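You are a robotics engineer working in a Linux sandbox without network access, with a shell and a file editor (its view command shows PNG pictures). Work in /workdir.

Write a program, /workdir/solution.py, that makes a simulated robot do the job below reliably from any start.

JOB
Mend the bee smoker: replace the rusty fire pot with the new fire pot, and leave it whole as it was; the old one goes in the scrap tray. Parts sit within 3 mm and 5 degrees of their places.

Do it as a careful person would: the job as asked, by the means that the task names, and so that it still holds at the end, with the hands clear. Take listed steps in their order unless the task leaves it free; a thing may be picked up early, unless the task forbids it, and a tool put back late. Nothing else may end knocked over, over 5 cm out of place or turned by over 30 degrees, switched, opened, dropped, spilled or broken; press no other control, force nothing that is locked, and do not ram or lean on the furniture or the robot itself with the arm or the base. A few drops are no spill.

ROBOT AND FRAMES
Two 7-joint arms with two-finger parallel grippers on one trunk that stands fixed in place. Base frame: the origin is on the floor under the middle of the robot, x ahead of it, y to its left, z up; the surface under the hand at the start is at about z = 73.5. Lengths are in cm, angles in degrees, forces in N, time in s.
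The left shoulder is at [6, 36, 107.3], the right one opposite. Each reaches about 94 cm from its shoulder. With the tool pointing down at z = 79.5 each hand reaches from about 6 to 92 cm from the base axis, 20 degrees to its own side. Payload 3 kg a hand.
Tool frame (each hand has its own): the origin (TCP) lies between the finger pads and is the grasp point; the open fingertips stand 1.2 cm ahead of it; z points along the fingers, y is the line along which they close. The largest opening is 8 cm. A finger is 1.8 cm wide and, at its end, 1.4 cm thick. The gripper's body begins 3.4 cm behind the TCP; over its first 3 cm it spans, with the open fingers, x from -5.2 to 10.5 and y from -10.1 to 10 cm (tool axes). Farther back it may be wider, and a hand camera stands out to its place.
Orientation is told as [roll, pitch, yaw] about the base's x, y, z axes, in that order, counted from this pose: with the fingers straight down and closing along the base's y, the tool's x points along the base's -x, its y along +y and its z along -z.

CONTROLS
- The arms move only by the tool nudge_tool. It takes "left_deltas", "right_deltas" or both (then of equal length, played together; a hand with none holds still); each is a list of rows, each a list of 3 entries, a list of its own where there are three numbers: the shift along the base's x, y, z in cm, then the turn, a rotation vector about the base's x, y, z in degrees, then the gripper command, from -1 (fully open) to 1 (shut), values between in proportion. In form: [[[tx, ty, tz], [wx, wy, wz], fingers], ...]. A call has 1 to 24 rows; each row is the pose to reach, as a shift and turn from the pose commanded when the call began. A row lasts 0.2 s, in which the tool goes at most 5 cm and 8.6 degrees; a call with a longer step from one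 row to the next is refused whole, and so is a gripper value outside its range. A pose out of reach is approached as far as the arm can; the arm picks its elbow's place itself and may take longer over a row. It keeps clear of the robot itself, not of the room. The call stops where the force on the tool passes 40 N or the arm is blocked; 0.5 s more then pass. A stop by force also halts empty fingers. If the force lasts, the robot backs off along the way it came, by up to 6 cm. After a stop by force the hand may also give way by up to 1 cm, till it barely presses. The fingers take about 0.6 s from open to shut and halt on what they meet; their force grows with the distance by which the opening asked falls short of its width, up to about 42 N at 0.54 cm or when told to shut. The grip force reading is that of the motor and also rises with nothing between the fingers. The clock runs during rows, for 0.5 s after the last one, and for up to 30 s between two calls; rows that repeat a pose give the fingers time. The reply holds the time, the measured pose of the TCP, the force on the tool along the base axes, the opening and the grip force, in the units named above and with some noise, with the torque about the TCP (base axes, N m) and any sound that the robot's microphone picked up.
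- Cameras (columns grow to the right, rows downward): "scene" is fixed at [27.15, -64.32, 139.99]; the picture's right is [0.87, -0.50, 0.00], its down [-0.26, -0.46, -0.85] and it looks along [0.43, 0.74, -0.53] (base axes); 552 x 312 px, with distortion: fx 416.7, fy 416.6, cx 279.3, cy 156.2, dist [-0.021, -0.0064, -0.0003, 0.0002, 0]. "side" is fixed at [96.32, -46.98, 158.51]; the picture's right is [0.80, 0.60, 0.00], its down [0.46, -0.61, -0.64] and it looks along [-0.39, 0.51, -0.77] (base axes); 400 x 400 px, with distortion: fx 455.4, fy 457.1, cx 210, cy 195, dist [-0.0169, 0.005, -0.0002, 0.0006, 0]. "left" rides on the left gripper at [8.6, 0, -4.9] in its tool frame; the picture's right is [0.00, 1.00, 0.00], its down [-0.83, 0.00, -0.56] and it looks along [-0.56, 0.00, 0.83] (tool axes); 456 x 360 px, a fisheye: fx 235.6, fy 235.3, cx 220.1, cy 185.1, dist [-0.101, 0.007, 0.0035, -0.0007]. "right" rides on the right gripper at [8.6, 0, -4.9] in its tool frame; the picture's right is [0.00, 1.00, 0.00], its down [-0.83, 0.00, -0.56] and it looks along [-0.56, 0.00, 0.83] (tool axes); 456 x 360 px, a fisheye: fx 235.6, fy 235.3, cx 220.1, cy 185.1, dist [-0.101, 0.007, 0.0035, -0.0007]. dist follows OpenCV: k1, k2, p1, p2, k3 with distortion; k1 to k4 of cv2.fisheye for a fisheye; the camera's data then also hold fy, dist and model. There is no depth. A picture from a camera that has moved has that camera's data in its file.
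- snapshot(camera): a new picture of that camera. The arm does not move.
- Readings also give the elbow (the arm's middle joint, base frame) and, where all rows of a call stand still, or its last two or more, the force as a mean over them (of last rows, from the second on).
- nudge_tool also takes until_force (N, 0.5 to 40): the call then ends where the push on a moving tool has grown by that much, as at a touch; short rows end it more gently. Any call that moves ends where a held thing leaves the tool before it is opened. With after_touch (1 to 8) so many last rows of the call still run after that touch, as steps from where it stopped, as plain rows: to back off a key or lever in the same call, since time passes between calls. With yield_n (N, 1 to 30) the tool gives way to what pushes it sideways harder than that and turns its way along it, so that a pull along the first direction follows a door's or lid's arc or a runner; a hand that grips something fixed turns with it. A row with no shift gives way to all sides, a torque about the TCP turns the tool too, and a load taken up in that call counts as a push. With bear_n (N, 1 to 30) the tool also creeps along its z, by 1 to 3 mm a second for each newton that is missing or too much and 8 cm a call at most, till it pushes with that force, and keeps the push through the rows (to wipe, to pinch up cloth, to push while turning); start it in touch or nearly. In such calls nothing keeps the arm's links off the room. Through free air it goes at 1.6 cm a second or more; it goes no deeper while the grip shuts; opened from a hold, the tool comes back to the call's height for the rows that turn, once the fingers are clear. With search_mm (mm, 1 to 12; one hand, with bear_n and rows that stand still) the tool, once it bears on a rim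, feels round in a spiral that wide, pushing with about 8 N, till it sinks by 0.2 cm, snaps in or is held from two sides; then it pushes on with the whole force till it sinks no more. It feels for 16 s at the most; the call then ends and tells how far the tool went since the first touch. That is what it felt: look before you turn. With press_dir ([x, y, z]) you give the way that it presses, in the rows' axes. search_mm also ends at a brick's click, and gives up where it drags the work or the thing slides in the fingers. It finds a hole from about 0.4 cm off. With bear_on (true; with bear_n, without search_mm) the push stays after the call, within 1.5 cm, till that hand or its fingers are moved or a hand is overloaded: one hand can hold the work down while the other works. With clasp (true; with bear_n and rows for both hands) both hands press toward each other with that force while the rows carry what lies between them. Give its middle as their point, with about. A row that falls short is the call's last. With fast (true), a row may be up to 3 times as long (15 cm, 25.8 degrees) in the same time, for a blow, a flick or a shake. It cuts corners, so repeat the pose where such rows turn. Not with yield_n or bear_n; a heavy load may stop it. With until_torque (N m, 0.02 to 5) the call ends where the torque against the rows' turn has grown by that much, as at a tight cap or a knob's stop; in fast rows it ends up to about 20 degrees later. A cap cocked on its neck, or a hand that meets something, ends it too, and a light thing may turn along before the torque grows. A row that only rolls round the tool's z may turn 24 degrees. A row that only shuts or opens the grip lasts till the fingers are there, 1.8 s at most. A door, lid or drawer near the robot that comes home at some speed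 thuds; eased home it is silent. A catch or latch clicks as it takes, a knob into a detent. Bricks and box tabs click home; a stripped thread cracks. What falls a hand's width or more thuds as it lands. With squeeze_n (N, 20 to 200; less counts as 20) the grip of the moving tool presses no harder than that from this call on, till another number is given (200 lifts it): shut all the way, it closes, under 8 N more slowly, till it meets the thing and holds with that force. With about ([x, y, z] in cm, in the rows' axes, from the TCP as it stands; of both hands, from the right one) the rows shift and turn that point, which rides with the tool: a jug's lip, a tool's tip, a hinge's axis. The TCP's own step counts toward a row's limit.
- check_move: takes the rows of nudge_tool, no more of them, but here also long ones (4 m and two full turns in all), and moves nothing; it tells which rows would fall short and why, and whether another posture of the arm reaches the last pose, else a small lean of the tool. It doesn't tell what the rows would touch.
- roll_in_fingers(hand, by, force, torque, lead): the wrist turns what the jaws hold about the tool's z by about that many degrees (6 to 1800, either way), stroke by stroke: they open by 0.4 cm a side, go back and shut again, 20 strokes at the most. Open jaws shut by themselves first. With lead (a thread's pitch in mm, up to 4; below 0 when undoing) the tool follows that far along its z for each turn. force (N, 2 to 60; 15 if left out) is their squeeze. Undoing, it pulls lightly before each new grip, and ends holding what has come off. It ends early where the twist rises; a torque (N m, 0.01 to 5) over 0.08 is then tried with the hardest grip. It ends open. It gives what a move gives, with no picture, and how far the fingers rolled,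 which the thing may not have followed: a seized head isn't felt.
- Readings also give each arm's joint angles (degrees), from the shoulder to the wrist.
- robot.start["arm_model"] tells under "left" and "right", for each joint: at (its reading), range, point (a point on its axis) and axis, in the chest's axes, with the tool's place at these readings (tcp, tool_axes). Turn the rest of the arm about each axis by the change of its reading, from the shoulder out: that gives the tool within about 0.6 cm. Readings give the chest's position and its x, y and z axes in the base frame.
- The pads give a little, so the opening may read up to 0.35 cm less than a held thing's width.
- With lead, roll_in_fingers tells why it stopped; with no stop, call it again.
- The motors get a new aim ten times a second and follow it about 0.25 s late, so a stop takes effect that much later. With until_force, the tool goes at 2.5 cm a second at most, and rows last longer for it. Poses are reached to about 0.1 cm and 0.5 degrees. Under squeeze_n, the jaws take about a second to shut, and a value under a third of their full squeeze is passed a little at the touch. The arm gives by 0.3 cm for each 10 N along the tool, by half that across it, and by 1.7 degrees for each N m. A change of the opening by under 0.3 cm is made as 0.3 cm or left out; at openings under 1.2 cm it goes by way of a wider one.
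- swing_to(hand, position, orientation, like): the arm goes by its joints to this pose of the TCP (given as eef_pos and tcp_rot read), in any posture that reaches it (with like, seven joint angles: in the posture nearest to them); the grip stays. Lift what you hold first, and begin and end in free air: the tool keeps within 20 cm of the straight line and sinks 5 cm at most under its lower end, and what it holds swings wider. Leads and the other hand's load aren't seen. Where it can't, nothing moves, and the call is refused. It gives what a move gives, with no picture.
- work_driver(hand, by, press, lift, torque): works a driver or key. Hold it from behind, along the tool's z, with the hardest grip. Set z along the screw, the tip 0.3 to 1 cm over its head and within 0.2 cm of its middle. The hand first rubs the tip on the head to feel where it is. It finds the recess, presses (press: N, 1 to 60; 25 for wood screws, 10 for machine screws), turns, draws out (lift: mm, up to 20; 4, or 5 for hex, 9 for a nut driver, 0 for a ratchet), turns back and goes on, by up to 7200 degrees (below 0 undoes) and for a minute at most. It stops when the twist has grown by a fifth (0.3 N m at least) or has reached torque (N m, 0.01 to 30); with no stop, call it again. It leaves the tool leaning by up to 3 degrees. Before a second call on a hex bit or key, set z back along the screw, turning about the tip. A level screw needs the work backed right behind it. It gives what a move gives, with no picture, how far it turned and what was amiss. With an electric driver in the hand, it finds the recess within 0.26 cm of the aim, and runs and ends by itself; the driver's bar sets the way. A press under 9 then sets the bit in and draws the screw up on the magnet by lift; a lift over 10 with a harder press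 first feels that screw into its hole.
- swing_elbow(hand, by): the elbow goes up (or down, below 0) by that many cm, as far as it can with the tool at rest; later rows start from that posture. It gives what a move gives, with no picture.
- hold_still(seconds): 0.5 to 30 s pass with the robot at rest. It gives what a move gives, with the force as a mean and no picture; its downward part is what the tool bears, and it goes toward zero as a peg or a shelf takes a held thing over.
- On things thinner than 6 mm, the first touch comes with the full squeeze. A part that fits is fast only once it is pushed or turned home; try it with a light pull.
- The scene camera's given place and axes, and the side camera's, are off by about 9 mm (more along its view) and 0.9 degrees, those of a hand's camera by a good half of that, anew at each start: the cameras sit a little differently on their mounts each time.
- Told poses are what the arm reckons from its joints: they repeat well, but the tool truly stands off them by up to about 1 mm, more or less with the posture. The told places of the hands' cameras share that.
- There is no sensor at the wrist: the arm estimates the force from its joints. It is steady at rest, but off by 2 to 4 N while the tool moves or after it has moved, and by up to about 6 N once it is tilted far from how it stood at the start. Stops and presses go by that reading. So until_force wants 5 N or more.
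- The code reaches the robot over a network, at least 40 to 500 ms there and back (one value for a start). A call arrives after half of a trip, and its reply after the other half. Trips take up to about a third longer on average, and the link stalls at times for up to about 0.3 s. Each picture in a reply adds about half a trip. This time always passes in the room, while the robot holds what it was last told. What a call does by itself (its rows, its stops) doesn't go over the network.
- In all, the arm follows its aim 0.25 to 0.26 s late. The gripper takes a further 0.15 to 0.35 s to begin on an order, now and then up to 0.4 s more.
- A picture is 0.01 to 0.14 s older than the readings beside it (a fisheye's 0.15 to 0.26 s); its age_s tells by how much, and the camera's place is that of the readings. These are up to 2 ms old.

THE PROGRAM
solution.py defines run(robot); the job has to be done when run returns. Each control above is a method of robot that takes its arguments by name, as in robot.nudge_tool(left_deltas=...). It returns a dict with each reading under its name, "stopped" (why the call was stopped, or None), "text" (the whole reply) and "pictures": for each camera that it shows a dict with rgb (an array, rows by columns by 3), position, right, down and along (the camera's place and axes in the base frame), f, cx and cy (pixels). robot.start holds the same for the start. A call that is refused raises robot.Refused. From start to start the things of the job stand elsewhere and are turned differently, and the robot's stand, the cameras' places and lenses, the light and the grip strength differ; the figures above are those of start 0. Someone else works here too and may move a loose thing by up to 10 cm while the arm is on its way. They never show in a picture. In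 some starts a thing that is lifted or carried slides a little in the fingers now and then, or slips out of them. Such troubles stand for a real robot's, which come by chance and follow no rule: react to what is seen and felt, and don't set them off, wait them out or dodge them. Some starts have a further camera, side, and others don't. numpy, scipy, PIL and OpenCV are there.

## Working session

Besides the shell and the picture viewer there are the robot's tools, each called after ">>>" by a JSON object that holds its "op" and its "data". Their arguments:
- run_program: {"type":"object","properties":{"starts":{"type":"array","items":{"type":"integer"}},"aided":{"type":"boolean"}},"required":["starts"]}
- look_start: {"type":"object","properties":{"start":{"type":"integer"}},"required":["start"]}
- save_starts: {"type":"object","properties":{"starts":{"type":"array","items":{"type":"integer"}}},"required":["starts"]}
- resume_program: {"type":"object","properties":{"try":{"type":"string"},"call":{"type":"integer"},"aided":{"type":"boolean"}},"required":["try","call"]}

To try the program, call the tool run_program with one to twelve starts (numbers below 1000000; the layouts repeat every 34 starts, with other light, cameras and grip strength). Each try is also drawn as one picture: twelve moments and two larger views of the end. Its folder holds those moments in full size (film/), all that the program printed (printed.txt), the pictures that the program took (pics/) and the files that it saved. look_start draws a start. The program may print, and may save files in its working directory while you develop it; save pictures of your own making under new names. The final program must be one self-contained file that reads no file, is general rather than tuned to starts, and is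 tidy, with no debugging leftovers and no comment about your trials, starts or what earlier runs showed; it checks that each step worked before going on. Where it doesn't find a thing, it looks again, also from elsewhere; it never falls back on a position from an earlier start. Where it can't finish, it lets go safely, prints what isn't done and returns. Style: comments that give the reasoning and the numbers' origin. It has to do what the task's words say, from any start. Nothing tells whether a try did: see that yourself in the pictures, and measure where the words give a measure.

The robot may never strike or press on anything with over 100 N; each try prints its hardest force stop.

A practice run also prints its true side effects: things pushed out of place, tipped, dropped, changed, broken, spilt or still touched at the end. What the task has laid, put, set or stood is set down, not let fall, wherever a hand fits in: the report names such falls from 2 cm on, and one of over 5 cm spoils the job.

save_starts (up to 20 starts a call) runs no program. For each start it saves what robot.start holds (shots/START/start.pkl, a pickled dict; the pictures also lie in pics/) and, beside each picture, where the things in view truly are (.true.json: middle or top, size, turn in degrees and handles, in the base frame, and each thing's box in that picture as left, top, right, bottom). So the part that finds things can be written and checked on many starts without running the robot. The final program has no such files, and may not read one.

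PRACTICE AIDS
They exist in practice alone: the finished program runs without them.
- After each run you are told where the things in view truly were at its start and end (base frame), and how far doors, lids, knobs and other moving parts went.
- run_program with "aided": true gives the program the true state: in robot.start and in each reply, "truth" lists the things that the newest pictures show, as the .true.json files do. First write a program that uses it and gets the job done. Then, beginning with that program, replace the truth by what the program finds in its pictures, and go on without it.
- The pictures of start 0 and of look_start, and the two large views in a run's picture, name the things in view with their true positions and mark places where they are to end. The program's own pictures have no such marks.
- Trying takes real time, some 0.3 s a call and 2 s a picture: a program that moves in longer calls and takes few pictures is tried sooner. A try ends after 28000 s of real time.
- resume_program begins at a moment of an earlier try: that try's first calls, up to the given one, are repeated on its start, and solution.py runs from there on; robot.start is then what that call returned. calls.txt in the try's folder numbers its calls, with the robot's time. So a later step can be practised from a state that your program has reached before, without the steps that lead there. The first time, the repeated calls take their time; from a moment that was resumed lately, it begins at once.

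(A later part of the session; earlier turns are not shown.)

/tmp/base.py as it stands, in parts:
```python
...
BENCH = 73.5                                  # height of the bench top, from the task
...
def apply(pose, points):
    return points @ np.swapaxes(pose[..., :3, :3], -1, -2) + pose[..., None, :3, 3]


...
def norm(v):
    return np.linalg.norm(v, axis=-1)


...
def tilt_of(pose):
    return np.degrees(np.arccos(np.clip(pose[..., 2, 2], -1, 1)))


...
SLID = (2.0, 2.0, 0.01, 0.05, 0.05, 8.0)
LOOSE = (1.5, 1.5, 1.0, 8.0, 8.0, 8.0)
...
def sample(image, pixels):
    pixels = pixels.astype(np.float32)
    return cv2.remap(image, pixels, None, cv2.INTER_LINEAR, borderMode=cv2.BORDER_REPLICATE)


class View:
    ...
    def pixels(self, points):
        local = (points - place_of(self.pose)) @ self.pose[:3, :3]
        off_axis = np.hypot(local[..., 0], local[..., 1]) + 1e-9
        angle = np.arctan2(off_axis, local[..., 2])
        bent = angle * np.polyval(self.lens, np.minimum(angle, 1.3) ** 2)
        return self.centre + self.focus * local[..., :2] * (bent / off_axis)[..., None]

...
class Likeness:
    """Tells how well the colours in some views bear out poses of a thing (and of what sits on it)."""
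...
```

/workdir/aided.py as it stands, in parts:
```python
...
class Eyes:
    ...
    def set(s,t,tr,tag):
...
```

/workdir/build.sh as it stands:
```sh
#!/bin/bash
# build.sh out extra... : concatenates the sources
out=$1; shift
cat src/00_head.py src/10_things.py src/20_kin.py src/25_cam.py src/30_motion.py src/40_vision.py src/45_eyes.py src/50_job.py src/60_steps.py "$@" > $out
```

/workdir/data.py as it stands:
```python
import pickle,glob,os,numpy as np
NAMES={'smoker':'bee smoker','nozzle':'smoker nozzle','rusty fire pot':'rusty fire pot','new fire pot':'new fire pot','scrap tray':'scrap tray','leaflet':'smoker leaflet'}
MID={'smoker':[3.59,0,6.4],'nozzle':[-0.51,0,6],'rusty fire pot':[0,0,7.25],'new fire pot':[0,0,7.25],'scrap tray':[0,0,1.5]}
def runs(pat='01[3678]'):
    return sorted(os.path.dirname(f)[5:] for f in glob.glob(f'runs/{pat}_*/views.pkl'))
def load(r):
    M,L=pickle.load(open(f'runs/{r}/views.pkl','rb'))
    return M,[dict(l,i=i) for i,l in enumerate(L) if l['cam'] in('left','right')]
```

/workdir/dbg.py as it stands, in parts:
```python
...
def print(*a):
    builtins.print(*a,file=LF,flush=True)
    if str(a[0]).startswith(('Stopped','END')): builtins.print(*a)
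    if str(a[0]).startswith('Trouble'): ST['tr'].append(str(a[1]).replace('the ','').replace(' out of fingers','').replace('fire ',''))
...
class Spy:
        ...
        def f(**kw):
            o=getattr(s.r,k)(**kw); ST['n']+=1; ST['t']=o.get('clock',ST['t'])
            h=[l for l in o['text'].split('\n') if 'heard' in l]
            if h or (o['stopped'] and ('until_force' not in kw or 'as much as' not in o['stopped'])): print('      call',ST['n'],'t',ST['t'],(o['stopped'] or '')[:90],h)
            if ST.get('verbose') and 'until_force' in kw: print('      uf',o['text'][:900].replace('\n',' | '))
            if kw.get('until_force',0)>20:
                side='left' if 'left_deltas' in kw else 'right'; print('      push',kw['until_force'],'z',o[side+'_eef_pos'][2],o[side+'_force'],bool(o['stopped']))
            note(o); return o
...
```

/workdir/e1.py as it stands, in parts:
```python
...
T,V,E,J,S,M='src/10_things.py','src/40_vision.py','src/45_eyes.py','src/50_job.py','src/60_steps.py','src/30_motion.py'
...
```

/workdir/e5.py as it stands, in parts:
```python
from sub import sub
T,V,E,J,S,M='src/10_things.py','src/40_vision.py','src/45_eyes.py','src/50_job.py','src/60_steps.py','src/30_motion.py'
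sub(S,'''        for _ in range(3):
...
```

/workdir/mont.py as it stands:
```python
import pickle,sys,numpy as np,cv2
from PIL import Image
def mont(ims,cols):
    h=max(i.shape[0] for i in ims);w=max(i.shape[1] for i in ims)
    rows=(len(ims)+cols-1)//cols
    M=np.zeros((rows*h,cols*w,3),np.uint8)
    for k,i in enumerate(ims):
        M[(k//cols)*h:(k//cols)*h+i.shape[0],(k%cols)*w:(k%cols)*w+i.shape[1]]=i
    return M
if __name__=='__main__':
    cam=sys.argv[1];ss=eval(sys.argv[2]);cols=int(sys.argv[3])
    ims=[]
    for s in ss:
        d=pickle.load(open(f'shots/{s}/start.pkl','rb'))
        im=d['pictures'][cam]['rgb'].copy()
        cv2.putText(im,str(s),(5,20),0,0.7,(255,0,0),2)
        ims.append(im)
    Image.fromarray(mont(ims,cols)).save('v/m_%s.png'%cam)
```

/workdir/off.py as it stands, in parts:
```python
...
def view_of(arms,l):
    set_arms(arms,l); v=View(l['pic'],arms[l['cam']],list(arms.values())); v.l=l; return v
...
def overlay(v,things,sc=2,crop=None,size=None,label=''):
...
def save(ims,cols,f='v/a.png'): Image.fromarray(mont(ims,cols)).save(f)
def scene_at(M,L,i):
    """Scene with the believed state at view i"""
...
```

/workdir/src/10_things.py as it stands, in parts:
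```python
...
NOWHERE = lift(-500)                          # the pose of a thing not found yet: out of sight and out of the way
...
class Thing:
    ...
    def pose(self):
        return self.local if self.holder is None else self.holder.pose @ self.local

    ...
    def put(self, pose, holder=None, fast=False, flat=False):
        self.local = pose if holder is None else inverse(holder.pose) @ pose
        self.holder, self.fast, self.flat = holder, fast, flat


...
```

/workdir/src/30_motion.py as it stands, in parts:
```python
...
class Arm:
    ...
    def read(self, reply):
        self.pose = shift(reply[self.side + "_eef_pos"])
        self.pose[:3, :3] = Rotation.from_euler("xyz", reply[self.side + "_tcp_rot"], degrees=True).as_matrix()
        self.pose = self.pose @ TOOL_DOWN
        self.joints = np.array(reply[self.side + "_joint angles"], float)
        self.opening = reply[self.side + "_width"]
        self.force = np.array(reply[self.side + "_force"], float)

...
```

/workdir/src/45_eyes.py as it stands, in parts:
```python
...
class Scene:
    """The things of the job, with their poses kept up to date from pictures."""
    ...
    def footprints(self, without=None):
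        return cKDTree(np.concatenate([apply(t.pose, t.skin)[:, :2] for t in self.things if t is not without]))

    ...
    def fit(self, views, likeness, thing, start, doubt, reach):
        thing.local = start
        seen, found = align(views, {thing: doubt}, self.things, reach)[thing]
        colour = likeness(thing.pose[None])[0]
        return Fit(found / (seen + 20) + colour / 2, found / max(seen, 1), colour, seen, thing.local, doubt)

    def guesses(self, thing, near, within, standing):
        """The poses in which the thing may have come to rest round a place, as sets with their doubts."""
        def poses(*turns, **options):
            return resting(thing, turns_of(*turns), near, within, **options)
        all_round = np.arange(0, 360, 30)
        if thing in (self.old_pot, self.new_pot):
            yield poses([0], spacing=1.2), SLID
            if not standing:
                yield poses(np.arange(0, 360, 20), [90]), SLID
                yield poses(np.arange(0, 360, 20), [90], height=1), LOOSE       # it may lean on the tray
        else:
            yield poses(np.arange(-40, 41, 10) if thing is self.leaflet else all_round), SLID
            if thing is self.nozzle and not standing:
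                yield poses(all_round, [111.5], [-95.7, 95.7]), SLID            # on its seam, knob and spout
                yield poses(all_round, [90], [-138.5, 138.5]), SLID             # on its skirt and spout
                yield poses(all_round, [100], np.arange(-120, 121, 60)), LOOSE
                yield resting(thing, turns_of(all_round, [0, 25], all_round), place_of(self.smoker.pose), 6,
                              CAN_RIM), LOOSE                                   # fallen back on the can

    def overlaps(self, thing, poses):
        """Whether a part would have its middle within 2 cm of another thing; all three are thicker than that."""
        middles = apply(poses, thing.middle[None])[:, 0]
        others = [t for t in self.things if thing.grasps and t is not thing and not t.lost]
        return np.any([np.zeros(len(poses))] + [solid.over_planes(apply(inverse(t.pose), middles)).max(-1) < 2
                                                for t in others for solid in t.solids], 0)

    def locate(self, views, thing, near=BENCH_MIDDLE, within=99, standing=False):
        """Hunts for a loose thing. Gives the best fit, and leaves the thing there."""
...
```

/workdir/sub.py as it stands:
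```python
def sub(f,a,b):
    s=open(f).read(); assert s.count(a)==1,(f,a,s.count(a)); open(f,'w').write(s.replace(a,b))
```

```bash
cd /workdir && ls runs | tail -12; for s in 105 119; do echo == $s; cat runs/033_start$s/log.txt | cut -c1-170 | head -120; done
```

```text
031_start115
031_start117
031_start128
032_start102
033_start102
033_start105
033_start107
033_start117
033_start119
033_start121
033_start122
033_start123
== 105
survey  [call 0 t 0 view 2]
take_nozzle_off  [call 20 t 55 view 10]
      call 35 t 106.8  ['heard: pop']
park nozzle [call 39 t 112 view 16]
Trouble: test drop
regroup  [call 47 t 138 view 18]
find nozzle [call 51 t 149 view 18]
      locate nozzle 0.98 share 0.92 col 0.38 n 117 [ 59.9 -23.7  77.3] 90
      locate nozzle 0.89 share 0.62 col 0.76 n 181 [ 64.6 -26.2  74.3] 150
   found nozzle [ 64.56 -26.23  74.28] tilt 150
      OFF find view 21 nozzle  [-4.74  2.48  2.93] yaw 0 tilt 90 believed 149.5
      OFF look view 23 nozzle  [-4.68  2.43  3.02] yaw 0 tilt 90 believed 149.1
park nozzle [call 59 t 164 view 24]
   lies 0
Trouble: no way to move the nozzle
regroup  [call 59 t 164 view 24]
find nozzle [call 61 t 184 view 24]
      locate nozzle 0.92 share 0.86 col 0.35 n 127 [ 60.  -23.8  77.2] 90
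      locate nozzle 0.90 share 0.62 col 0.80 n 182 [ 67.  -25.9  75.6] 114
   found nozzle [ 67.03 -25.88  75.59] tilt 114
      OFF find view 27 nozzle  [-7.14  2.1   1.66] yaw 0 tilt 90 believed 114.4
      locate nozzle 0.82 share 0.65 col 0.63 n 127 [ 67.1 -24.1  76.4] 100
      OFF look view 29 nozzle  [-7.42  0.99  1.87] yaw 0 tilt 90 believed 109.6
park nozzle [call 69 t 199 view 30]
   pick nozzle None None
   lies 12
   pick nozzle right (135, 0.5)
      OFF look view 31 nozzle  [-1.6  -0.46  2.38] yaw 0 tilt 90 believed 135.7
Trouble: the nozzle has been moved
regroup  [call 72 t 226 view 32]
find nozzle [call 75 t 239 view 32]
      locate nozzle 0.91 share 0.85 col 0.35 n 126 [ 59.9 -23.8  77.3] 90
      locate nozzle 0.93 share 0.65 col 0.79 n 183 [ 66.3 -23.2  75.3] 124
   found nozzle [ 66.28 -23.21  75.29] tilt 124
      OFF find view 35 nozzle  [-6.41 -0.4   1.95] yaw 0 tilt 90 believed 123.8
      locate leaflet 0.80 share 0.61 col 0.45 n 264 [100.4  -6.7  86.8] 0
      locate nozzle 0.85 share 0.63 col 0.70 n 135 [ 66.5 -24.7  75.2] 118
      OFF look view 37 nozzle  [-5.6  -0.19  2.03] yaw 0 tilt 90 believed 129.8
park nozzle [call 83 t 255 view 38]
   pick nozzle None None
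   lies 12
   pick nozzle right (135, 0.5)
      OFF look view 39 nozzle  [-7.86  2.39  0.88] yaw 0 tilt 90 believed 97.2
Trouble: the nozzle has been moved
regroup  [call 86 t 278 view 40]
find nozzle [call 89 t 289 view 40]
      locate nozzle 0.80 share 0.63 col 0.62 n 120 [ 64.7 -25.6  73.6] 151
      locate nozzle 0.82 share 0.56 col 0.72 n 217 [ 67.2 -25.2  76.7] 101
   found nozzle [ 67.24 -25.23  76.66] tilt 101
      OFF find view 43 nozzle  [-7.32  1.51  0.64] yaw 0 tilt 90 believed 100.6
      locate nozzle 0.92 share 0.81 col 0.40 n 154 [ 59.9 -23.8  77.3] 90
park nozzle [call 97 t 304 view 46]
   pick nozzle right (65, 2.28)
scrap_old_pot  [call 118 t 353 view 54]
   pick rusty fire pot right (0, 5.84)
fit_new_pot  [call 136 t 392 view 60]
   pick new fire pot right (0, 5.84)
   pot off [-0.04  0.09] True
put_nozzle_on  [call 154 t 433 view 66]
   pick nozzle right (0, 2.28)
      push 22 z 96.05 [0.3, 1.5, 0.2] True
      call 174 t 484.1 stopped in row 17 (right hand): the force on the tool changed by as much as was asked; the ['heard: snap']
      push 36 z 95.65 [-2.5, -0.5, 2.6] True
   nozzle off [ 0.04  0.1  -0.06] [-0.42 -0.18  0.4 ] True
Done: the rusty fire pot is in the scrap tray, the new one is in the can, and the nozzle is back on.
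END nozzle [ 0.05 -0.02  0.  ] yaw 1.0 tilt 0 cpu 149 ['test drop', 'no way to move nozzle', 'nozzle has been moved', 'nozzle has been moved']
== 119
survey  [call 0 t 0 view 2]
      locate smoker 0.64 share 0.49 col 0.33 n 856 [65.9 -3.6 79.9] 0
take_nozzle_off  [call 17 t 43 view 10]
      call 30 t 85.4  ['heard: pop']
Trouble: the nozzle is not where it was
regroup  [call 32 t 85 view 16]
   lower 0.82
   shut 0.0
      OFF look view 17 nozzle  [-0.08  0.08  0.26] yaw 2.0 tilt 13 believed 12.3
park nozzle [call 43 t 112 view 18]
   pick nozzle right (12, 2.28)
Trouble: test drop
regroup  [call 62 t 160 view 24]
find nozzle [call 65 t 168 view 24]
      locate nozzle 1.04 share 0.75 col 0.80 n 123 [31.2 -5.8 76.4] 112
      locate nozzle 0.90 share 0.61 col 0.80 n 99 [33.7 -1.5 76.5] 111
   found nozzle [33.73 -1.5  76.46] tilt 111
      OFF find view 26 nozzle  [-0.43 -6.    0.05] yaw 0 tilt 112 believed 111.4
      locate leaflet 0.59 share 0.52 col 0.24 n 183 [97.4 -1.1 86.8] 0
      locate nozzle 0.99 share 0.66 col 0.80 n 161 [31.3 -6.  76.4] 112
      OFF look view 28 nozzle  [ 1.83 -1.37  0.06] yaw 0 tilt 112 believed 111.5
park nozzle [call 72 t 180 view 29]
   lies 12
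   pick nozzle left (135, 0.5)
      OFF look view 30 nozzle  [ 1.99 -1.05  0.06] yaw 0 tilt 112 believed 111.5
   shut 0.0
Trouble: the fingers missed the nozzle
regroup  [call 81 t 223 view 31]
   shut 0.0
find nozzle [call 85 t 235 view 31]
      locate nozzle 1.02 share 0.72 col 0.80 n 123 [31.2 -5.7 76.5] 111
      locate nozzle 1.24 share 0.90 col 0.84 n 203 [33.3 -7.7 76.4] 112
   found nozzle [33.33 -7.67 76.44] tilt 112
      locate leaflet 0.57 share 0.56 col 0.13 n 196 [97.3 -1.  86.8] 0
park nozzle [call 94 t 253 view 37]
   pick nozzle left (90, 2.28)
      locate nozzle 0.55 share 0.28 col 0.61 n 156 [36.4 -3.3 77.3] 90
      call 109 t 304.0 stopped in row 5 (left hand): the held thing left the tool; the commanded pose is now the  []
Trouble: the nozzle slipped out of the fingers
regroup  [call 109 t 304 view 41]
   shut 0.0
find nozzle [call 113 t 316 view 41]
      locate nozzle 0.79 share 0.88 col 0.61 n 106 [41.1 -5.9 74.8] 140
      locate nozzle 0.84 share 0.61 col 0.56 n 228 [42.  -6.9 77.3] 90
   found nozzle [41.97 -6.92 77.28] tilt 90
      OFF find view 44 nozzle  [-0.51 -0.07  0.29] yaw 0 tilt 85 believed 90.2
      locate rusty fire pot 0.53 share 0.55 col 0.28 n 51 [67.9  0.5 81.2] 0
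Trouble: the rusty fire pot is not where it was
regroup  [call 121 t 331 view 47]
find nozzle [call 123 t 341 view 47]
      locate nozzle 0.76 share 0.85 col 0.58 n 107 [41.2 -5.9 74.9] 139
      locate nozzle 0.79 share 0.55 col 0.57 n 198 [42.   0.3 76.5] 112
      locate nozzle 0.76 share 0.56 col 0.46 n 363 [40.3 -6.8 77.3] 90
      locate nozzle 0.97 share 0.63 col 0.78 n 199 [41.6 -7.3 77.3] 90
   found nozzle [41.6  -7.3  77.27] tilt 90
      OFF find view 52 nozzle  [-0.14  0.31  0.3 ] yaw 0 tilt 85 believed 90.0
find rusty fire pot [call 134 t 380 view 53]
      locate rusty fire pot 0.90 share 0.78 col 0.55 n 79 [68.   0.5 81.2] 0
      locate rusty fire pot 1.20 share 0.91 col 0.81 n 136 [68.1  0.5 81.2] 0
   found rusty fire pot [68.07  0.46 81.15] tilt 0
      locate nozzle 0.73 share 0.60 col 0.41 n 137 [40.  -6.5 76.5] 112
      OFF look view 58 nozzle  [-0.52 -0.13  0.3 ] yaw 0 tilt 85 believed 90.0
park nozzle [call 143 t 400 view 59]
   pick nozzle right (90, 2.28)
      locate nozzle 0.70 share 0.80 col 0.40 n 269 [41.4 -7.  77.7] 84
      OFF look view 60 nozzle  [-0.54 -0.07  0.3 ] yaw 0 tilt 85 believed 90.0
      call 148 t 421.9 stopped in row 5 (right hand): the force on the tool passed its limit at 40 N (the reading []
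Trouble: the right hand did not get to its place
regroup  [call 148 t 422 view 61]
find nozzle [call 151 t 431 view 61]
      locate nozzle 0.95 share 0.71 col 0.71 n 109 [44.8 -6.8 76.5] 112
      locate nozzle 1.25 share 0.91 col 0.85 n 208 [46.7 -8.7 76.5] 112
   found nozzle [46.72 -8.72 76.48] tilt 112
park nozzle [call 159 t 447 view 67]
   pick nozzle None None
   lies 12
   pick nozzle right (135, 0.5)
   shut 0.42
regroup  [call 179 t 506 view 75]
find nozzle [call 182 t 518 view 75]
      locate nozzle 0.88 share 0.88 col 0.75 n 116 [41.9  0.2 76. ] 119
      locate nozzle 1.22 share 0.88 col 0.85 n 208 [41.8  0.  76.5] 111
   found nozzle [41.76  0.01 76.49] tilt 111
park nozzle [call 188 t 533 view 79]
   pick nozzle right (90, 2.28)
scrap_old_pot  [call 210 t 587 view 87]
   pick rusty fire pot left (0, 5.84)
fit_new_pot  [call 227 t 630 view 93]
   pick new fire pot left (0, 5.84)
   pot off [-0.02 -0.08] True
put_nozzle_on  [call 250 t 683 view 99]
   pick nozzle left (0, 2.28)
      push 22 z 96.08 [1.4, -1.8, 1.2] True
      call 270 t 739.6  ['heard: snap']
      push 36 z 95.73 [-6.8, 0.3, 33.7] False
   nozzle off [ 0.14 -0.06  0.02] [ 0.67  0.25 -0.32] True
Done: the rusty fire pot is in the scrap tray, the new one is in the can, and the nozzle is back on.
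END nozzle [0.08 0.11 0.  ] yaw 0.0 tilt 1 cpu 195 ['nozzle is not where it was', 'test drop', 'fingers missed nozzle', 'nozzle slipped', 'rusty pot is not where it was',
```

```bash
cd /workdir && export OMP_NUM_THREADS=1 OPENBLAS_NUM_THREADS=1 && cat > k20.py <<'E'
exec(open('off.py').read())
M,L=load('033_start105')
S,arms=scene_at(M,L,46); nz=S.nozzle; P=nz.pose; print(nz.centre,tilt_of(P))
ims=[]
for i in (18,19,20,21,26,27,34,35):
    v=view_of(arms,L[i]); 
    lk=Likeness([v],nz,S.things)
    st=nz.local; f=S.fit([v],lk,nz,st,np.array(SLID)/10,0.25); nz.local=st
    ims.append(overlay(v,[nz],3,(nz.centre,14),380,f'{f.share:.2f} {f.colour:.2f}'))
save(ims,4)
E
python k20.py
```

```text
[ 59.91 -23.79  77.28] 89.94848622437057
```

View /workdir/v/a.png

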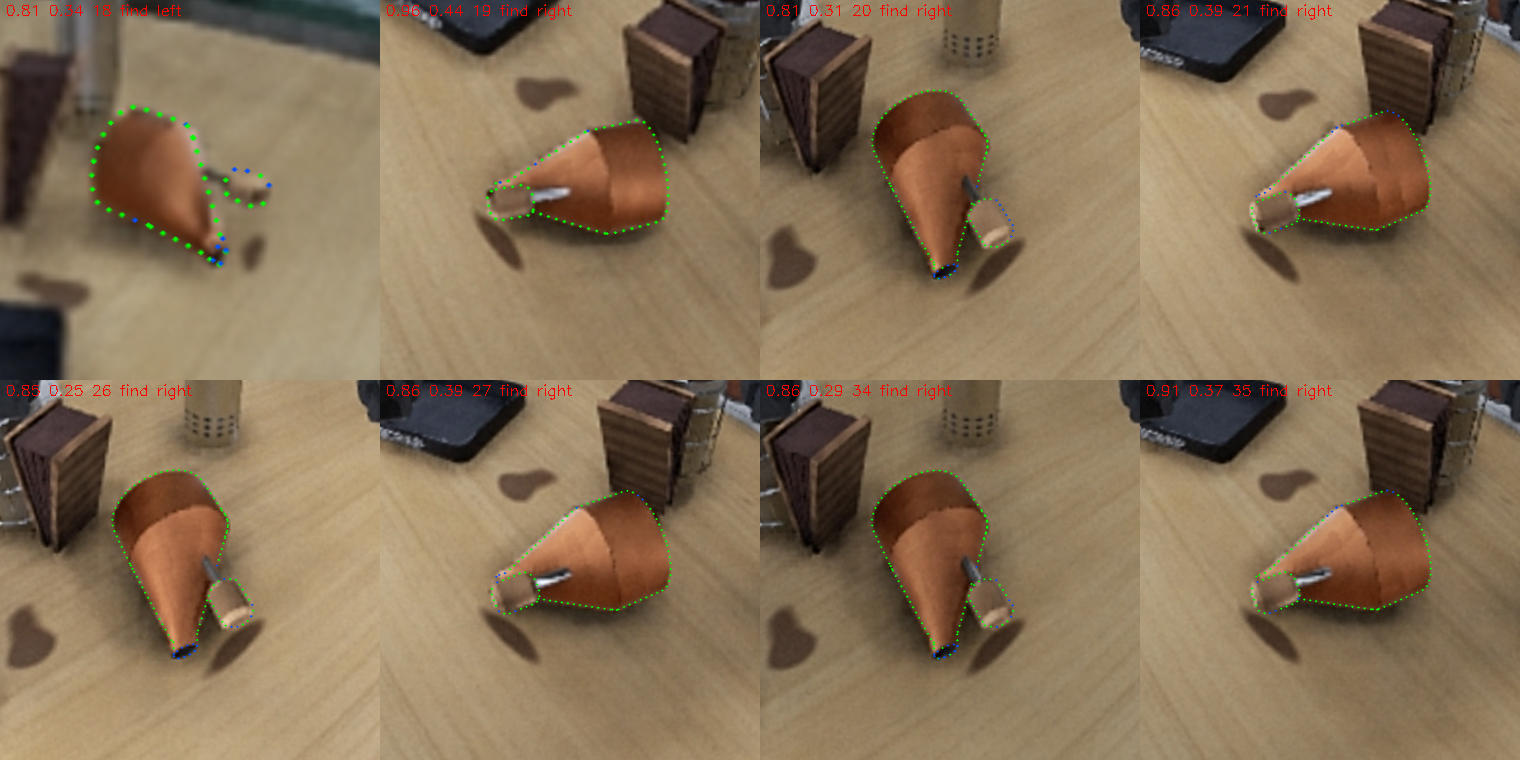

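```bash
cd /workdir && export OMP_NUM_THREADS=1 OPENBLAS_NUM_THREADS=1 && cat > k20.py <<'E'
exec(open('off.py').read())
M,L=load('033_start105')
S,arms=scene_at(M,L,46); nz=S.nozzle; P=nz.pose
print([len(p.spots) for p in nz.patches])
for i in (18,19,20,21,26,27,34,35):
    v=view_of(arms,L[i]); 
    st=nz.local; f=S.fit([v],Likeness([v],nz,S.things),nz,st,np.array(SLID)/10,0.25)
    out=[]
    for p in nz.patches:
        lk=Likeness([v],nz,S.things); lk.patches=[(p,np.eye(4))]; out.append(lk(nz.pose[None])[0])
    sp=apply(nz.pose,nz.patches[1].spots); sh=sample(v.shade,v.pixels(sp)[None])[0]
    print(i,np.array(out),sh[:8].mean(0),sh[8:].mean(0))
    nz.local=st
E
python k20.py; cat data.py; ls runs | wc -l; du -sh runs
```

```text
[80, 16]
18 [ 0.82 -0.71] [-0.76  0.17 -0.04] [-0.51  0.13 -0.03]
19 [0.44 0.  ] [-0.21  0.09 -0.01] [-0.18  0.09 -0.01]
20 [ 0.81 -0.64] [-1.47  0.07  0.14] [-1.04  0.14 -0.03]
21 [0.39 0.  ] [-0.27  0.1  -0.02] [-0.24  0.1  -0.01]
26 [ 0.75 -0.67] [-1.31  0.04  0.16] [-0.94  0.11  0.02]
27 [0.39 0.  ] [-0.24  0.1  -0.01] [-0.25  0.1  -0.01]
34 [ 0.77 -0.64] [-1.36  0.05  0.17] [-0.97  0.12  0.01]
35 [0.37 0.  ] [-0.2   0.09 -0.01] [-0.25  0.11 -0.02]
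import pickle,glob,os,numpy as np
NAMES={'smoker':'bee smoker','nozzle':'smoker nozzle','rusty fire pot':'rusty fire pot','new fire pot':'new fire pot','scrap tray':'scrap tray','leaflet':'smoker leaflet'}
MID={'smoker':[3.59,0,6.4],'nozzle':[-0.51,0,6],'rusty fire pot':[0,0,7.25],'new fire pot':[0,0,7.25],'scrap tray':[0,0,1.5]}
def runs(pat='01[3678]'):
    return sorted(os.path.dirname(f)[5:] for f in glob.glob(f'runs/{pat}_*/views.pkl'))
def load(r):
    M,L=pickle.load(open(f'runs/{r}/views.pkl','rb'))
    return M,[dict(l,i=i) for i,l in enumerate(L) if l['cam'] in('left','right')]
120
4.3G	runs
```

```bash
cd /workdir && export OMP_NUM_THREADS=1 OPENBLAS_NUM_THREADS=1 && cat > k21.py <<'E'
# lists the find events of a lying nozzle
exec(open('off.py').read())
import re
ev=[]
for r in runs('0[23]?'):
    try: log=open(f'runs/{r}/log.txt').read()
    except: continue
    hits=re.findall(r'find nozzle \[call (\d+) t \d+ view (\d+)\]',log)
    if not hits: continue
    M,L=load(r)
    for n,i in hits:
        i=int(i); idx=[l['i'] for l in L if i<=l['i']<i+4 and l['tag']=='find']
        ls=[l for l in L if l['i'] in idx]
        tr=[l['truth'].get('smoker nozzle') for l in ls if l['truth'].get('smoker nozzle')]
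        if len(idx)>=3 and tr and 'state' in ls[0]: ev.append((r,idx,tr[-1]['centre'],tr[-1]['tilt'])); print(ev[-1])
pickle.dump(ev,open('/tmp/ev.pkl','wb'))
E
python k21.py
```

```text
('022_start14', [34, 35, 36, 37], [52.4, -11.1, 79.5], 0)
('022_start16', [16, 17, 18, 19], [46.0, -43.5, 76.5], 112)
('022_start17', [16, 17, 18, 19], [68.9, 0.0, 91.4], 7)
('022_start17', [26, 27, 28, 29], [-6.4, 3.5, 77.0], 112)
('022_start24', [42, 43, 44, 45], [-2.1, -139.3, 3.0], 112)
('022_start31', [34, 35, 36, 37], [57.0, -17.2, 76.5], 112)
('026_start107', [34, 35, 36, 37], [56.5, -12.0, 79.5], 0)
('027_start110', [16, 17, 18, 19], [75.2, -20.3, 77.2], 90)
('027_start110', [30, 31, 32, 33], [75.8, -17.5, 76.5], 112)
('027_start110', [36, 37, 38, 39], [75.8, -17.5, 76.5], 112)
('027_start110', [42, 43, 44, 45], [75.8, -17.5, 76.5], 112)
('027_start110', [48, 49, 50, 51], [75.8, -17.5, 76.5], 112)
('027_start110', [54, 55, 56, 57], [75.8, -17.5, 76.5], 112)
('027_start110', [60, 61, 62, 63], [75.8, -17.5, 76.5], 112)
('027_start110', [66, 67, 68, 69], [75.8, -17.5, 76.5], 112)
('027_start110', [72, 73, 74, 75], [75.8, -17.5, 76.5], 112)
('027_start110', [78, 79, 80, 81], [75.8, -17.5, 76.5], 112)
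('027_start110', [84, 85, 86, 87], [75.8, -17.5, 76.5], 112)
('027_start110', [90, 91, 92, 93], [75.8, -17.5, 76.5], 112)
('027_start110', [96, 97, 98, 99], [75.8, -17.5, 76.5], 112)
('027_start110', [102, 103, 104, 105], [75.8, -17.5, 76.5], 112)
('027_start110', [108, 109, 110, 111], [75.8, -17.5, 76.5], 112)
('027_start110', [114, 115, 116, 117], [75.8, -17.5, 76.5], 112)
('027_start110', [120, 121, 122, 123], [75.8, -17.5, 76.5], 112)
('027_start110', [126, 127, 128, 129], [75.8, -17.5, 76.5], 112)
('027_start110', [132, 133, 134, 135], [75.8, -17.5, 76.5], 112)
('027_start110', [138, 139, 140, 141], [75.8, -17.5, 76.5], 112)
('027_start110', [144, 145, 146, 147], [75.8, -17.5, 76.5], 112)
('027_start110', [150, 151, 152, 153], [75.8, -17.5, 76.5], 112)
('027_start110', [156, 157, 158, 159], [75.8, -17.5, 76.5], 112)
('027_start110', [162, 163, 164, 165], [75.8, -17.5, 76.5], 112)
('027_start110', [168, 169, 170, 171], [75.8, -17.5, 76.5], 112)
('027_start110', [174, 175, 176, 177], [75.8, -17.5, 76.5], 112)
('028_start102', [18, 19, 20, 21], [68.0, -6.0, 76.5], 112)
('028_start110', [18, 19, 20, 21], [72.8, 2.3, 76.5], 112)
('028_start110', [34, 35, 36, 37], [66.7, 1.7, 76.5], 112)
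('028_start110', [44, 45, 46, 47], [63.0, -1.2, 76.5], 112)
('028_start110', [54, 55, 56, 57], [55.7, -7.8, 76.5], 112)
('028_start113', [18, 19, 20, 21], [47.3, 4.8, 76.5], 112)
('028_start113', [28, 29, 30, 31], [43.4, -20.0, 76.5], 112)
('028_start128', [18, 19, 20, 21], [64.0, -17.8, 76.5], 112)
('031_start102', [18, 19, 20, 21], [79.0, -2.9, 76.5], 112)
('031_start102', [62, 63, 64, 65], [50.9, -1.1, 76.5], 112)
('031_start105', [18, 19, 20, 21], [50.1, -24.7, 76.5], 112)
('031_start105', [36, 37, 38, 39], [54.0, -21.2, 76.5], 112)
('031_start107', [18, 19, 20, 21], [59.3, -11.4, 76.5], 112)
('031_start107', [40, 41, 42, 43], [55.7, -8.8, 79.5], 0)
('031_start110', [18, 19, 20, 21], [44.3, 10.0, 76.5], 112)
('031_start110', [28, 29, 30, 31], [42.2, 10.0, 76.5], 112)
('031_start112', [18, 19, 20, 21], [80.2, 30.2, 76.5], 112)
('031_start112', [24, 25, 26, 27], [80.2, 30.2, 76.5], 112)
('031_start115', [18, 19, 20, 21], [85.2, -41.3, 76.5], 112)
('031_start117', [18, 19, 20, 21], [71.9, 24.9, 76.5], 112)
('031_start117', [34, 35, 36, 37], [53.9, -21.1, 76.5], 112)
('031_start128', [18, 19, 20, 21], [67.3, -19.0, 76.5], 112)
('033_start102', [18, 19, 20, 21], [72.2, 1.4, 77.5], 85)
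('033_start102', [32, 33, 34, 35], [60.1, -3.1, 77.5], 85)
('033_start102', [40, 41, 42, 43], [54.8, -4.7, 76.5], 112)
('033_start102', [50, 51, 52, 53], [54.7, -4.7, 76.5], 112)
('033_start105', [18, 19, 20, 21], [59.9, -23.7, 77.2], 90)
('033_start105', [24, 25, 26, 27], [59.9, -23.7, 77.2], 90)
('033_start105', [32, 33, 34, 35], [59.9, -23.7, 77.2], 90)
('033_start105', [40, 41, 42, 43], [59.9, -23.7, 77.2], 90)
('033_start107', [18, 19, 20, 21], [61.1, -12.1, 76.5], 112)
('033_start107', [32, 33, 34, 35], [54.2, -9.1, 76.5], 112)
('033_start117', [18, 19, 20, 21], [74.1, 24.3, 76.5], 112)
('033_start117', [32, 33, 34, 35], [53.8, -21.0, 76.5], 112)
('033_start117', [38, 39, 40, 41], [43.5, -19.8, 76.5], 112)
('033_start119', [24, 25, 26, 27], [33.2, -7.5, 76.5], 112)
('033_start119', [31, 32, 33, 34], [33.2, -7.6, 76.5], 112)
('033_start119', [41, 42, 43, 44], [41.4, -7.0, 77.5], 85)
('033_start119', [47, 48, 49, 50], [41.4, -7.0, 77.5], 85)
('033_start119', [61, 62, 63, 64], [46.7, -8.6, 76.5], 112)
('033_start119', [75, 76, 77, 78], [41.8, 0.1, 76.5], 112)
('033_start121', [18, 19, 20, 21], [64.0, 6.2, 76.5], 112)
('033_start121', [32, 33, 34, 35], [54.2, -3.2, 76.5], 112)
('033_start122', [18, 19, 20, 21], [70.0, 19.7, 76.5], 112)
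('033_start122', [28, 29, 30, 31], [52.2, -28.8, 76.5], 112)
('033_start123', [16, 17, 18, 19], [46.1, -6.6, 76.5], 112)
('033_start123', [26, 27, 28, 29], [48.6, -9.5, 76.5], 112)
```

```bash
cd /workdir && export OMP_NUM_THREADS=1 OPENBLAS_NUM_THREADS=1 && python - <<'E'
exec(open('sub.py').read())
sub('src/45_eyes.py','''                yield poses(all_round, [90], [-138.5, 138.5]), SLID             # on its skirt and spout
''','''                yield poses(all_round, [90], [-138.5, 138.5]), SLID             # on its skirt and spout
                yield poses(all_round, [84.8], [180]), SLID                     # on its lower edge and spout
''')
E
cat > k22.py <<'E'
exec(open('off.py').read())
ev=pickle.load(open('/tmp/ev.pkl','rb')); part=int(sys.argv[1]); out=[]
seen=set(); ev2=[]
for e in ev:
    k=(e[0],tuple(e[2]))
    if e[2][0]<20 or (k in seen and e[0].startswith('027')): continue
    seen.add(k); ev2.append(e)
_fit=Scene.fit; REC=[]
def fit(s,views,lk,thing,start,doubt,reach):
    f=_fit(s,views,lk,thing,start,doubt,reach)
    sk=apply(thing.pose,thing.skin)
    REC.append(dict(share=f.share,col=f.colour,seen=f.seen,merit=f.merit,loose=doubt is LOOSE,low=sk[:,2].min()-BENCH,c=thing.centre,tilt=tilt_of(thing.pose),pose=thing.pose,
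       propped=s.footprints(thing).query(sk[:,:2])[0].min()<1,over=s.overlaps(thing,thing.pose[None])[0]))
    return f
Scene.fit=fit
for r,idx,c,tilt in ev2[part::2]:
    M,L=load(r); S,arms=scene_at(M,L,idx[0]); nz=S.nozzle
    ls=[l for l in L if l['i'] in idx]; V=[view_of(arms,l) for l in ls]; res={}
    for name,views,args in (('near',V[2:],(np.array(c),20)),('all',V,(np.array(c),20))):
        REC.clear(); nz.put(NOWHERE); t=time.time(); f=S.locate(views,nz,*args); res[name]=list(REC)
        print(r,idx[0],name,f'{f.merit:.2f} sh {f.share:.2f} col {f.colour:.2f} err {norm(nz.centre-c):.1f} tilt {tilt_of(nz.pose):.0f}/{tilt} {time.time()-t:.0f}s',flush=True)
    out.append((r,idx,c,tilt,res))
pickle.dump(out,open(f'/tmp/cand{part}.pkl','wb'))
E
(python k22.py 0 > /tmp/o0.txt 2>&1 &); timeout 570 python k22.py 1 > /tmp/o1.txt 2>&1; cat /tmp/o0.txt /tmp/o1.txt | awk '{ if ($10>0.5 || $4<0.95) print }'; wc -l /tmp/o?.txt
```

```text
022_start17 16 near 0.93 sh 0.81 col 0.45 err 0.2 tilt 7/7 4s
031_start102 62 all 0.86 sh 0.59 col 0.61 err 2.4 tilt 111/112 8s
033_start102 32 near 0.70 sh 0.70 col 0.63 err 2.7 tilt 128/85 6s
033_start102 32 all 0.85 sh 0.73 col 0.32 err 0.3 tilt 85/85 9s
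033_start102 50 all 0.98 sh 0.63 col 0.77 err 2.5 tilt 111/112 10s
033_start105 24 near 0.90 sh 0.62 col 0.80 err 7.6 tilt 114/90 5s
033_start105 24 all 0.86 sh 0.63 col 0.64 err 6.2 tilt 134/90 10s
033_start105 40 near 0.81 sh 0.55 col 0.72 err 7.5 tilt 101/90 5s
033_start105 40 all 0.91 sh 0.68 col 0.64 err 2.6 tilt 129/90 10s
033_start107 32 all 0.99 sh 0.64 col 0.77 err 2.5 tilt 111/112 10s
033_start119 24 near 0.98 sh 0.65 col 0.80 err 2.4 tilt 111/112 5s
033_start119 24 all 1.05 sh 0.69 col 0.80 err 2.4 tilt 111/112 9s
033_start119 41 near 0.84 sh 0.71 col 0.37 err 0.2 tilt 85/85 6s
033_start119 41 all 0.83 sh 0.69 col 0.35 err 0.3 tilt 85/85 10s
028_start110 34 all 0.92 sh 0.58 col 0.74 err 2.4 tilt 112/112 7s
028_start110 54 all 0.92 sh 0.86 col 0.72 err 0.5 tilt 115/112 10s
031_start107 18 all 1.01 sh 0.64 col 0.80 err 2.4 tilt 90/112 10s
033_start102 40 all 0.97 sh 0.62 col 0.76 err 2.3 tilt 90/112 9s
033_start105 18 near 0.89 sh 0.62 col 0.76 err 6.1 tilt 150/90 4s
033_start105 18 all 0.88 sh 0.59 col 0.74 err 6.0 tilt 160/90 9s
033_start105 32 near 0.93 sh 0.65 col 0.79 err 6.7 tilt 124/90 5s
033_start105 32 all 0.93 sh 0.68 col 0.68 err 2.7 tilt 132/90 9s
033_start119 31 all 0.96 sh 0.62 col 0.75 err 2.4 tilt 112/112 9s
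033_start119 47 near 0.87 sh 0.73 col 0.40 err 0.2 tilt 85/85 6s
033_start119 47 all 0.84 sh 0.70 col 0.35 err 0.3 tilt 85/85 10s
033_start121 32 all 0.94 sh 0.61 col 0.72 err 2.5 tilt 111/112 11s
033_start123 26 all 0.97 sh 0.63 col 0.74 err 2.4 tilt 111/112 10s
  53 /tmp/o0.txt
  54 /tmp/o1.txt
 107 total
```

```bash
cd /workdir && sleep 45; cat > k23.py <<'E'
import pickle,numpy as np
np.set_printoptions(suppress=True,precision=2,linewidth=200)
D=pickle.load(open('/tmp/cand0.pkl','rb'))+pickle.load(open('/tmp/cand1.pkl','rb'))
def ok(k,c,tilt): return np.linalg.norm(k['c']-c)<0.7 and abs(k['tilt']-tilt)<5
def rule0(k): return k['merit']-k['loose']*(0.05 if k['propped'] else 0.25)
def mk(cap,w,sunk,pen):
    return lambda k: k['share']*k['seen']/(k['seen']+20)+w*min(k['col'],cap)-k['loose']*(0.05 if k['propped'] else pen)-sunk*max(0,-k['low']-0.3)
rules={'now':rule0}
for cap in (1,0.5,0.3):
  for w in (0.5,0.25):
    for sunk in (0,0.15):
      for pen in (0.25,0.12): rules[(cap,w,sunk,pen)]=mk(cap,w,sunk,pen)
for name in('near','all'):
    print(name,'truth among candidates',sum(any(ok(k,c,t) for k in res[name]) for r,i,c,t,res in D),'of',len(D))
    for n,f in rules.items():
        bad=[f'{r[1:3]}_{r[9:]}:{i[0]}' for r,i,c,t,res in D if not ok(max(res[name],key=f),c,t)]
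        print(name,n,len(bad),bad if name=='near' else '')
for r,i,c,t,res in D:
    if not ok(max(res['near'],key=rule0),c,t):
        print(r,i,c,t)
        for k in sorted(res['near'],key=lambda k:-k['share'])[:5]: print('   ',ok(k,c,t),f"sh {k['share']:.2f} col {k['col']:.2f} n {k['seen']:.0f} loose {k['loose']} low {k['low']:.1f} prop {k['propped']} over {k['over']} tilt {k['tilt']:.0f}",k['c']-c)
E
python k23.py
```

```text
near truth among candidates 50 of 54
near now 6 ['33_102:32', '33_105:24', '33_105:40', '33_119:24', '33_105:18', '33_105:32']
near (1, 0.5, 0, 0.25) 6 ['33_102:32', '33_105:24', '33_105:40', '33_119:24', '33_105:18', '33_105:32']
near (1, 0.5, 0, 0.12) 5 ['33_102:32', '33_105:24', '33_105:40', '33_105:18', '33_105:32']
near (1, 0.5, 0.15, 0.25) 6 ['33_102:32', '33_105:24', '33_105:40', '33_119:24', '33_105:18', '33_105:32']
near (1, 0.5, 0.15, 0.12) 4 ['33_105:24', '33_105:40', '33_105:18', '33_105:32']
near (1, 0.25, 0, 0.25) 5 ['33_105:24', '33_105:40', '33_119:24', '33_105:18', '33_105:32']
near (1, 0.25, 0, 0.12) 4 ['33_105:24', '33_105:40', '33_105:18', '33_105:32']
near (1, 0.25, 0.15, 0.25) 5 ['33_105:24', '33_105:40', '33_119:24', '33_105:18', '33_105:32']
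near (1, 0.25, 0.15, 0.12) 4 ['33_105:24', '33_105:40', '33_105:18', '33_105:32']
near (0.5, 0.5, 0, 0.25) 5 ['33_105:24', '33_105:40', '33_119:24', '33_105:18', '33_105:32']
near (0.5, 0.5, 0, 0.12) 4 ['33_105:24', '33_105:40', '33_105:18', '33_105:32']
near (0.5, 0.5, 0.15, 0.25) 5 ['33_105:24', '33_105:40', '33_119:24', '33_105:18', '33_105:32']
near (0.5, 0.5, 0.15, 0.12) 4 ['33_105:24', '33_105:40', '33_105:18', '33_105:32']
near (0.5, 0.25, 0, 0.25) 5 ['33_105:24', '33_105:40', '33_119:24', '33_105:18', '33_105:32']
near (0.5, 0.25, 0, 0.12) 4 ['33_105:24', '33_105:40', '33_105:18', '33_105:32']
near (0.5, 0.25, 0.15, 0.25) 5 ['33_105:24', '33_105:40', '33_119:24', '33_105:18', '33_105:32']
near (0.5, 0.25, 0.15, 0.12) 4 ['33_105:24', '33_105:40', '33_105:18', '33_105:32']
near (0.3, 0.5, 0, 0.25) 5 ['33_105:24', '33_105:40', '33_119:24', '33_105:18', '33_105:32']
near (0.3, 0.5, 0, 0.12) 4 ['33_105:24', '33_105:40', '33_105:18', '33_105:32']
near (0.3, 0.5, 0.15, 0.25) 5 ['33_105:24', '33_105:40', '33_119:24', '33_105:18', '33_105:32']
near (0.3, 0.5, 0.15, 0.12) 4 ['33_105:24', '33_105:40', '33_105:18', '33_105:32']
near (0.3, 0.25, 0, 0.25) 5 ['33_105:24', '33_105:40', '33_119:24', '33_105:18', '33_105:32']
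near (0.3, 0.25, 0, 0.12) 4 ['33_105:24', '33_105:40', '33_105:18', '33_105:32']
near (0.3, 0.25, 0.15, 0.25) 5 ['33_105:24', '33_105:40', '33_119:24', '33_105:18', '33_105:32']
near (0.3, 0.25, 0.15, 0.12) 4 ['33_105:24', '33_105:40', '33_105:18', '33_105:32']
all truth among candidates 52 of 54
all now 14 
all (1, 0.5, 0, 0.25) 14 
all (1, 0.5, 0, 0.12) 6 
all (1, 0.5, 0.15, 0.25) 14 
all (1, 0.5, 0.15, 0.12) 4 
all (1, 0.25, 0, 0.25) 14 
all (1, 0.25, 0, 0.12) 4 
all (1, 0.25, 0.15, 0.25) 13 
all (1, 0.25, 0.15, 0.12) 3 
all (0.5, 0.5, 0, 0.25) 11 
all (0.5, 0.5, 0, 0.12) 3 
all (0.5, 0.5, 0.15, 0.25) 10 
all (0.5, 0.5, 0.15, 0.12) 2 
all (0.5, 0.25, 0, 0.25) 10 
all (0.5, 0.25, 0, 0.12) 2 
all (0.5, 0.25, 0.15, 0.25) 10 
all (0.5, 0.25, 0.15, 0.12) 2 
all (0.3, 0.5, 0, 0.25) 10 
all (0.3, 0.5, 0, 0.12) 2 
all (0.3, 0.5, 0.15, 0.25) 9 
all (0.3, 0.5, 0.15, 0.12) 2 
all (0.3, 0.25, 0, 0.25) 10 
all (0.3, 0.25, 0, 0.12) 2 
all (0.3, 0.25, 0.15, 0.25) 9 
all (0.3, 0.25, 0.15, 0.12) 2 
033_start102 [32, 33, 34, 35] [60.1, -3.1, 77.5] 85
    True sh 0.85 col 0.30 n 221 loose True low -0.1 prop False over False tilt 85 [-0.04  0.05  0.07]
    False sh 0.70 col 0.63 n 185 loose True low -3.5 prop False over False tilt 128 [ 1.1   0.82 -2.33]
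    True sh 0.70 col 0.30 n 211 loose True low -0.1 prop False over False tilt 88 [-0.31  0.08 -0.16]
    False sh 0.66 col 0.64 n 189 loose True low -2.6 prop False over False tilt 124 [ 1.39  0.77 -2.16]
    True sh 0.64 col 0.19 n 217 loose True low -0.1 prop False over False tilt 88 [ 0.59 -0.07  0.09]
033_start105 [24, 25, 26, 27] [59.9, -23.7, 77.2] 90
    False sh 0.62 col 0.78 n 178 loose True low -5.3 prop True over False tilt 153 [ 5.25 -1.76 -3.2 ]
    False sh 0.62 col 0.80 n 182 loose True low -2.3 prop True over False tilt 114 [ 7.13 -2.18 -1.61]
    False sh 0.61 col 0.77 n 176 loose True low -1.8 prop True over False tilt 115 [ 7.14 -2.22 -1.62]
    False sh 0.61 col 0.76 n 178 loose True low -6.1 prop True over False tilt 159 [ 5.18 -1.47 -3.47]
    False sh 0.61 col 0.77 n 185 loose True low -2.0 prop True over False tilt 105 [ 7.35 -1.92 -1.02]
033_start105 [40, 41, 42, 43] [59.9, -23.7, 77.2] 90
    False sh 0.55 col 0.72 n 216 loose True low -2.0 prop True over False tilt 101 [ 7.34 -1.53 -0.54]
    False sh 0.54 col 0.71 n 193 loose True low -4.6 prop True over False tilt 143 [ 6.11 -0.18 -2.81]
    False sh 0.52 col 0.74 n 213 loose True low -2.2 prop True over False tilt 105 [ 7.14 -1.8  -0.8 ]
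    False sh 0.51 col 0.76 n 185 loose True low -4.9 prop True over False tilt 149 [ 5.57 -1.93 -2.91]
    False sh 0.51 col 0.74 n 205 loose True low -2.5 prop True over False tilt 129 [ 6.25  0.3  -1.98]
033_start119 [24, 25, 26, 27] [33.2, -7.5, 76.5] 112
    True sh 0.92 col 0.78 n 155 loose True low -1.4 prop False over False tilt 115 [ 0.22  0.18 -0.2 ]
    True sh 0.91 col 0.77 n 155 loose True low -0.6 prop False over False tilt 111 [ 0.13  0.07 -0.28]
    False sh 0.85 col 0.71 n 153 loose True low -1.6 prop False over False tilt 100 [-0.46  0.09 -0.13]
    False sh 0.84 col 0.79 n 153 loose True low -4.5 prop False over False tilt 142 [-0.36  1.53 -1.41]
    False sh 0.81 col 0.78 n 143 loose True low -3.8 prop False over False tilt 134 [-0.84  1.57 -1.09]
033_start105 [18, 19, 20, 21] [59.9, -23.7, 77.2] 90
    False sh 0.62 col 0.76 n 181 loose True low -4.6 prop True over False tilt 150 [ 4.66 -2.53 -2.92]
    False sh 0.61 col 0.76 n 178 loose True low -3.0 prop True over False tilt 133 [ 5.96  0.4  -2.22]
    False sh 0.60 col 0.77 n 183 loose True low -5.9 prop True over False tilt 162 [ 4.7  -1.82 -3.39]
    False sh 0.59 col 0.77 n 186 loose True low -2.6 prop True over False tilt 109 [ 7.3  -2.02 -1.36]
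    False sh 0.59 col 0.77 n 183 loose True low -4.0 prop True over False tilt 128 [ 6.33  0.11 -2.16]
033_start105 [32, 33, 34, 35] [59.9, -23.7, 77.2] 90
    False sh 0.66 col 0.73 n 178 loose True low -6.0 prop True over False tilt 159 [ 5.28 -1.52 -3.46]
    False sh 0.65 col 0.79 n 183 loose True low -3.2 prop True over False tilt 124 [ 6.38  0.49 -1.91]
    False sh 0.61 col 0.79 n 187 loose True low -1.9 prop True over False tilt 103 [ 7.44 -1.75 -0.84]
    False sh 0.60 col 0.72 n 165 loose True low -5.3 prop True over False tilt 144 [ 6.5  -0.47 -3.09]
    False sh 0.60 col 0.75 n 176 loose True low -3.1 prop True over False tilt 133 [ 6.15  0.32 -2.18]
```

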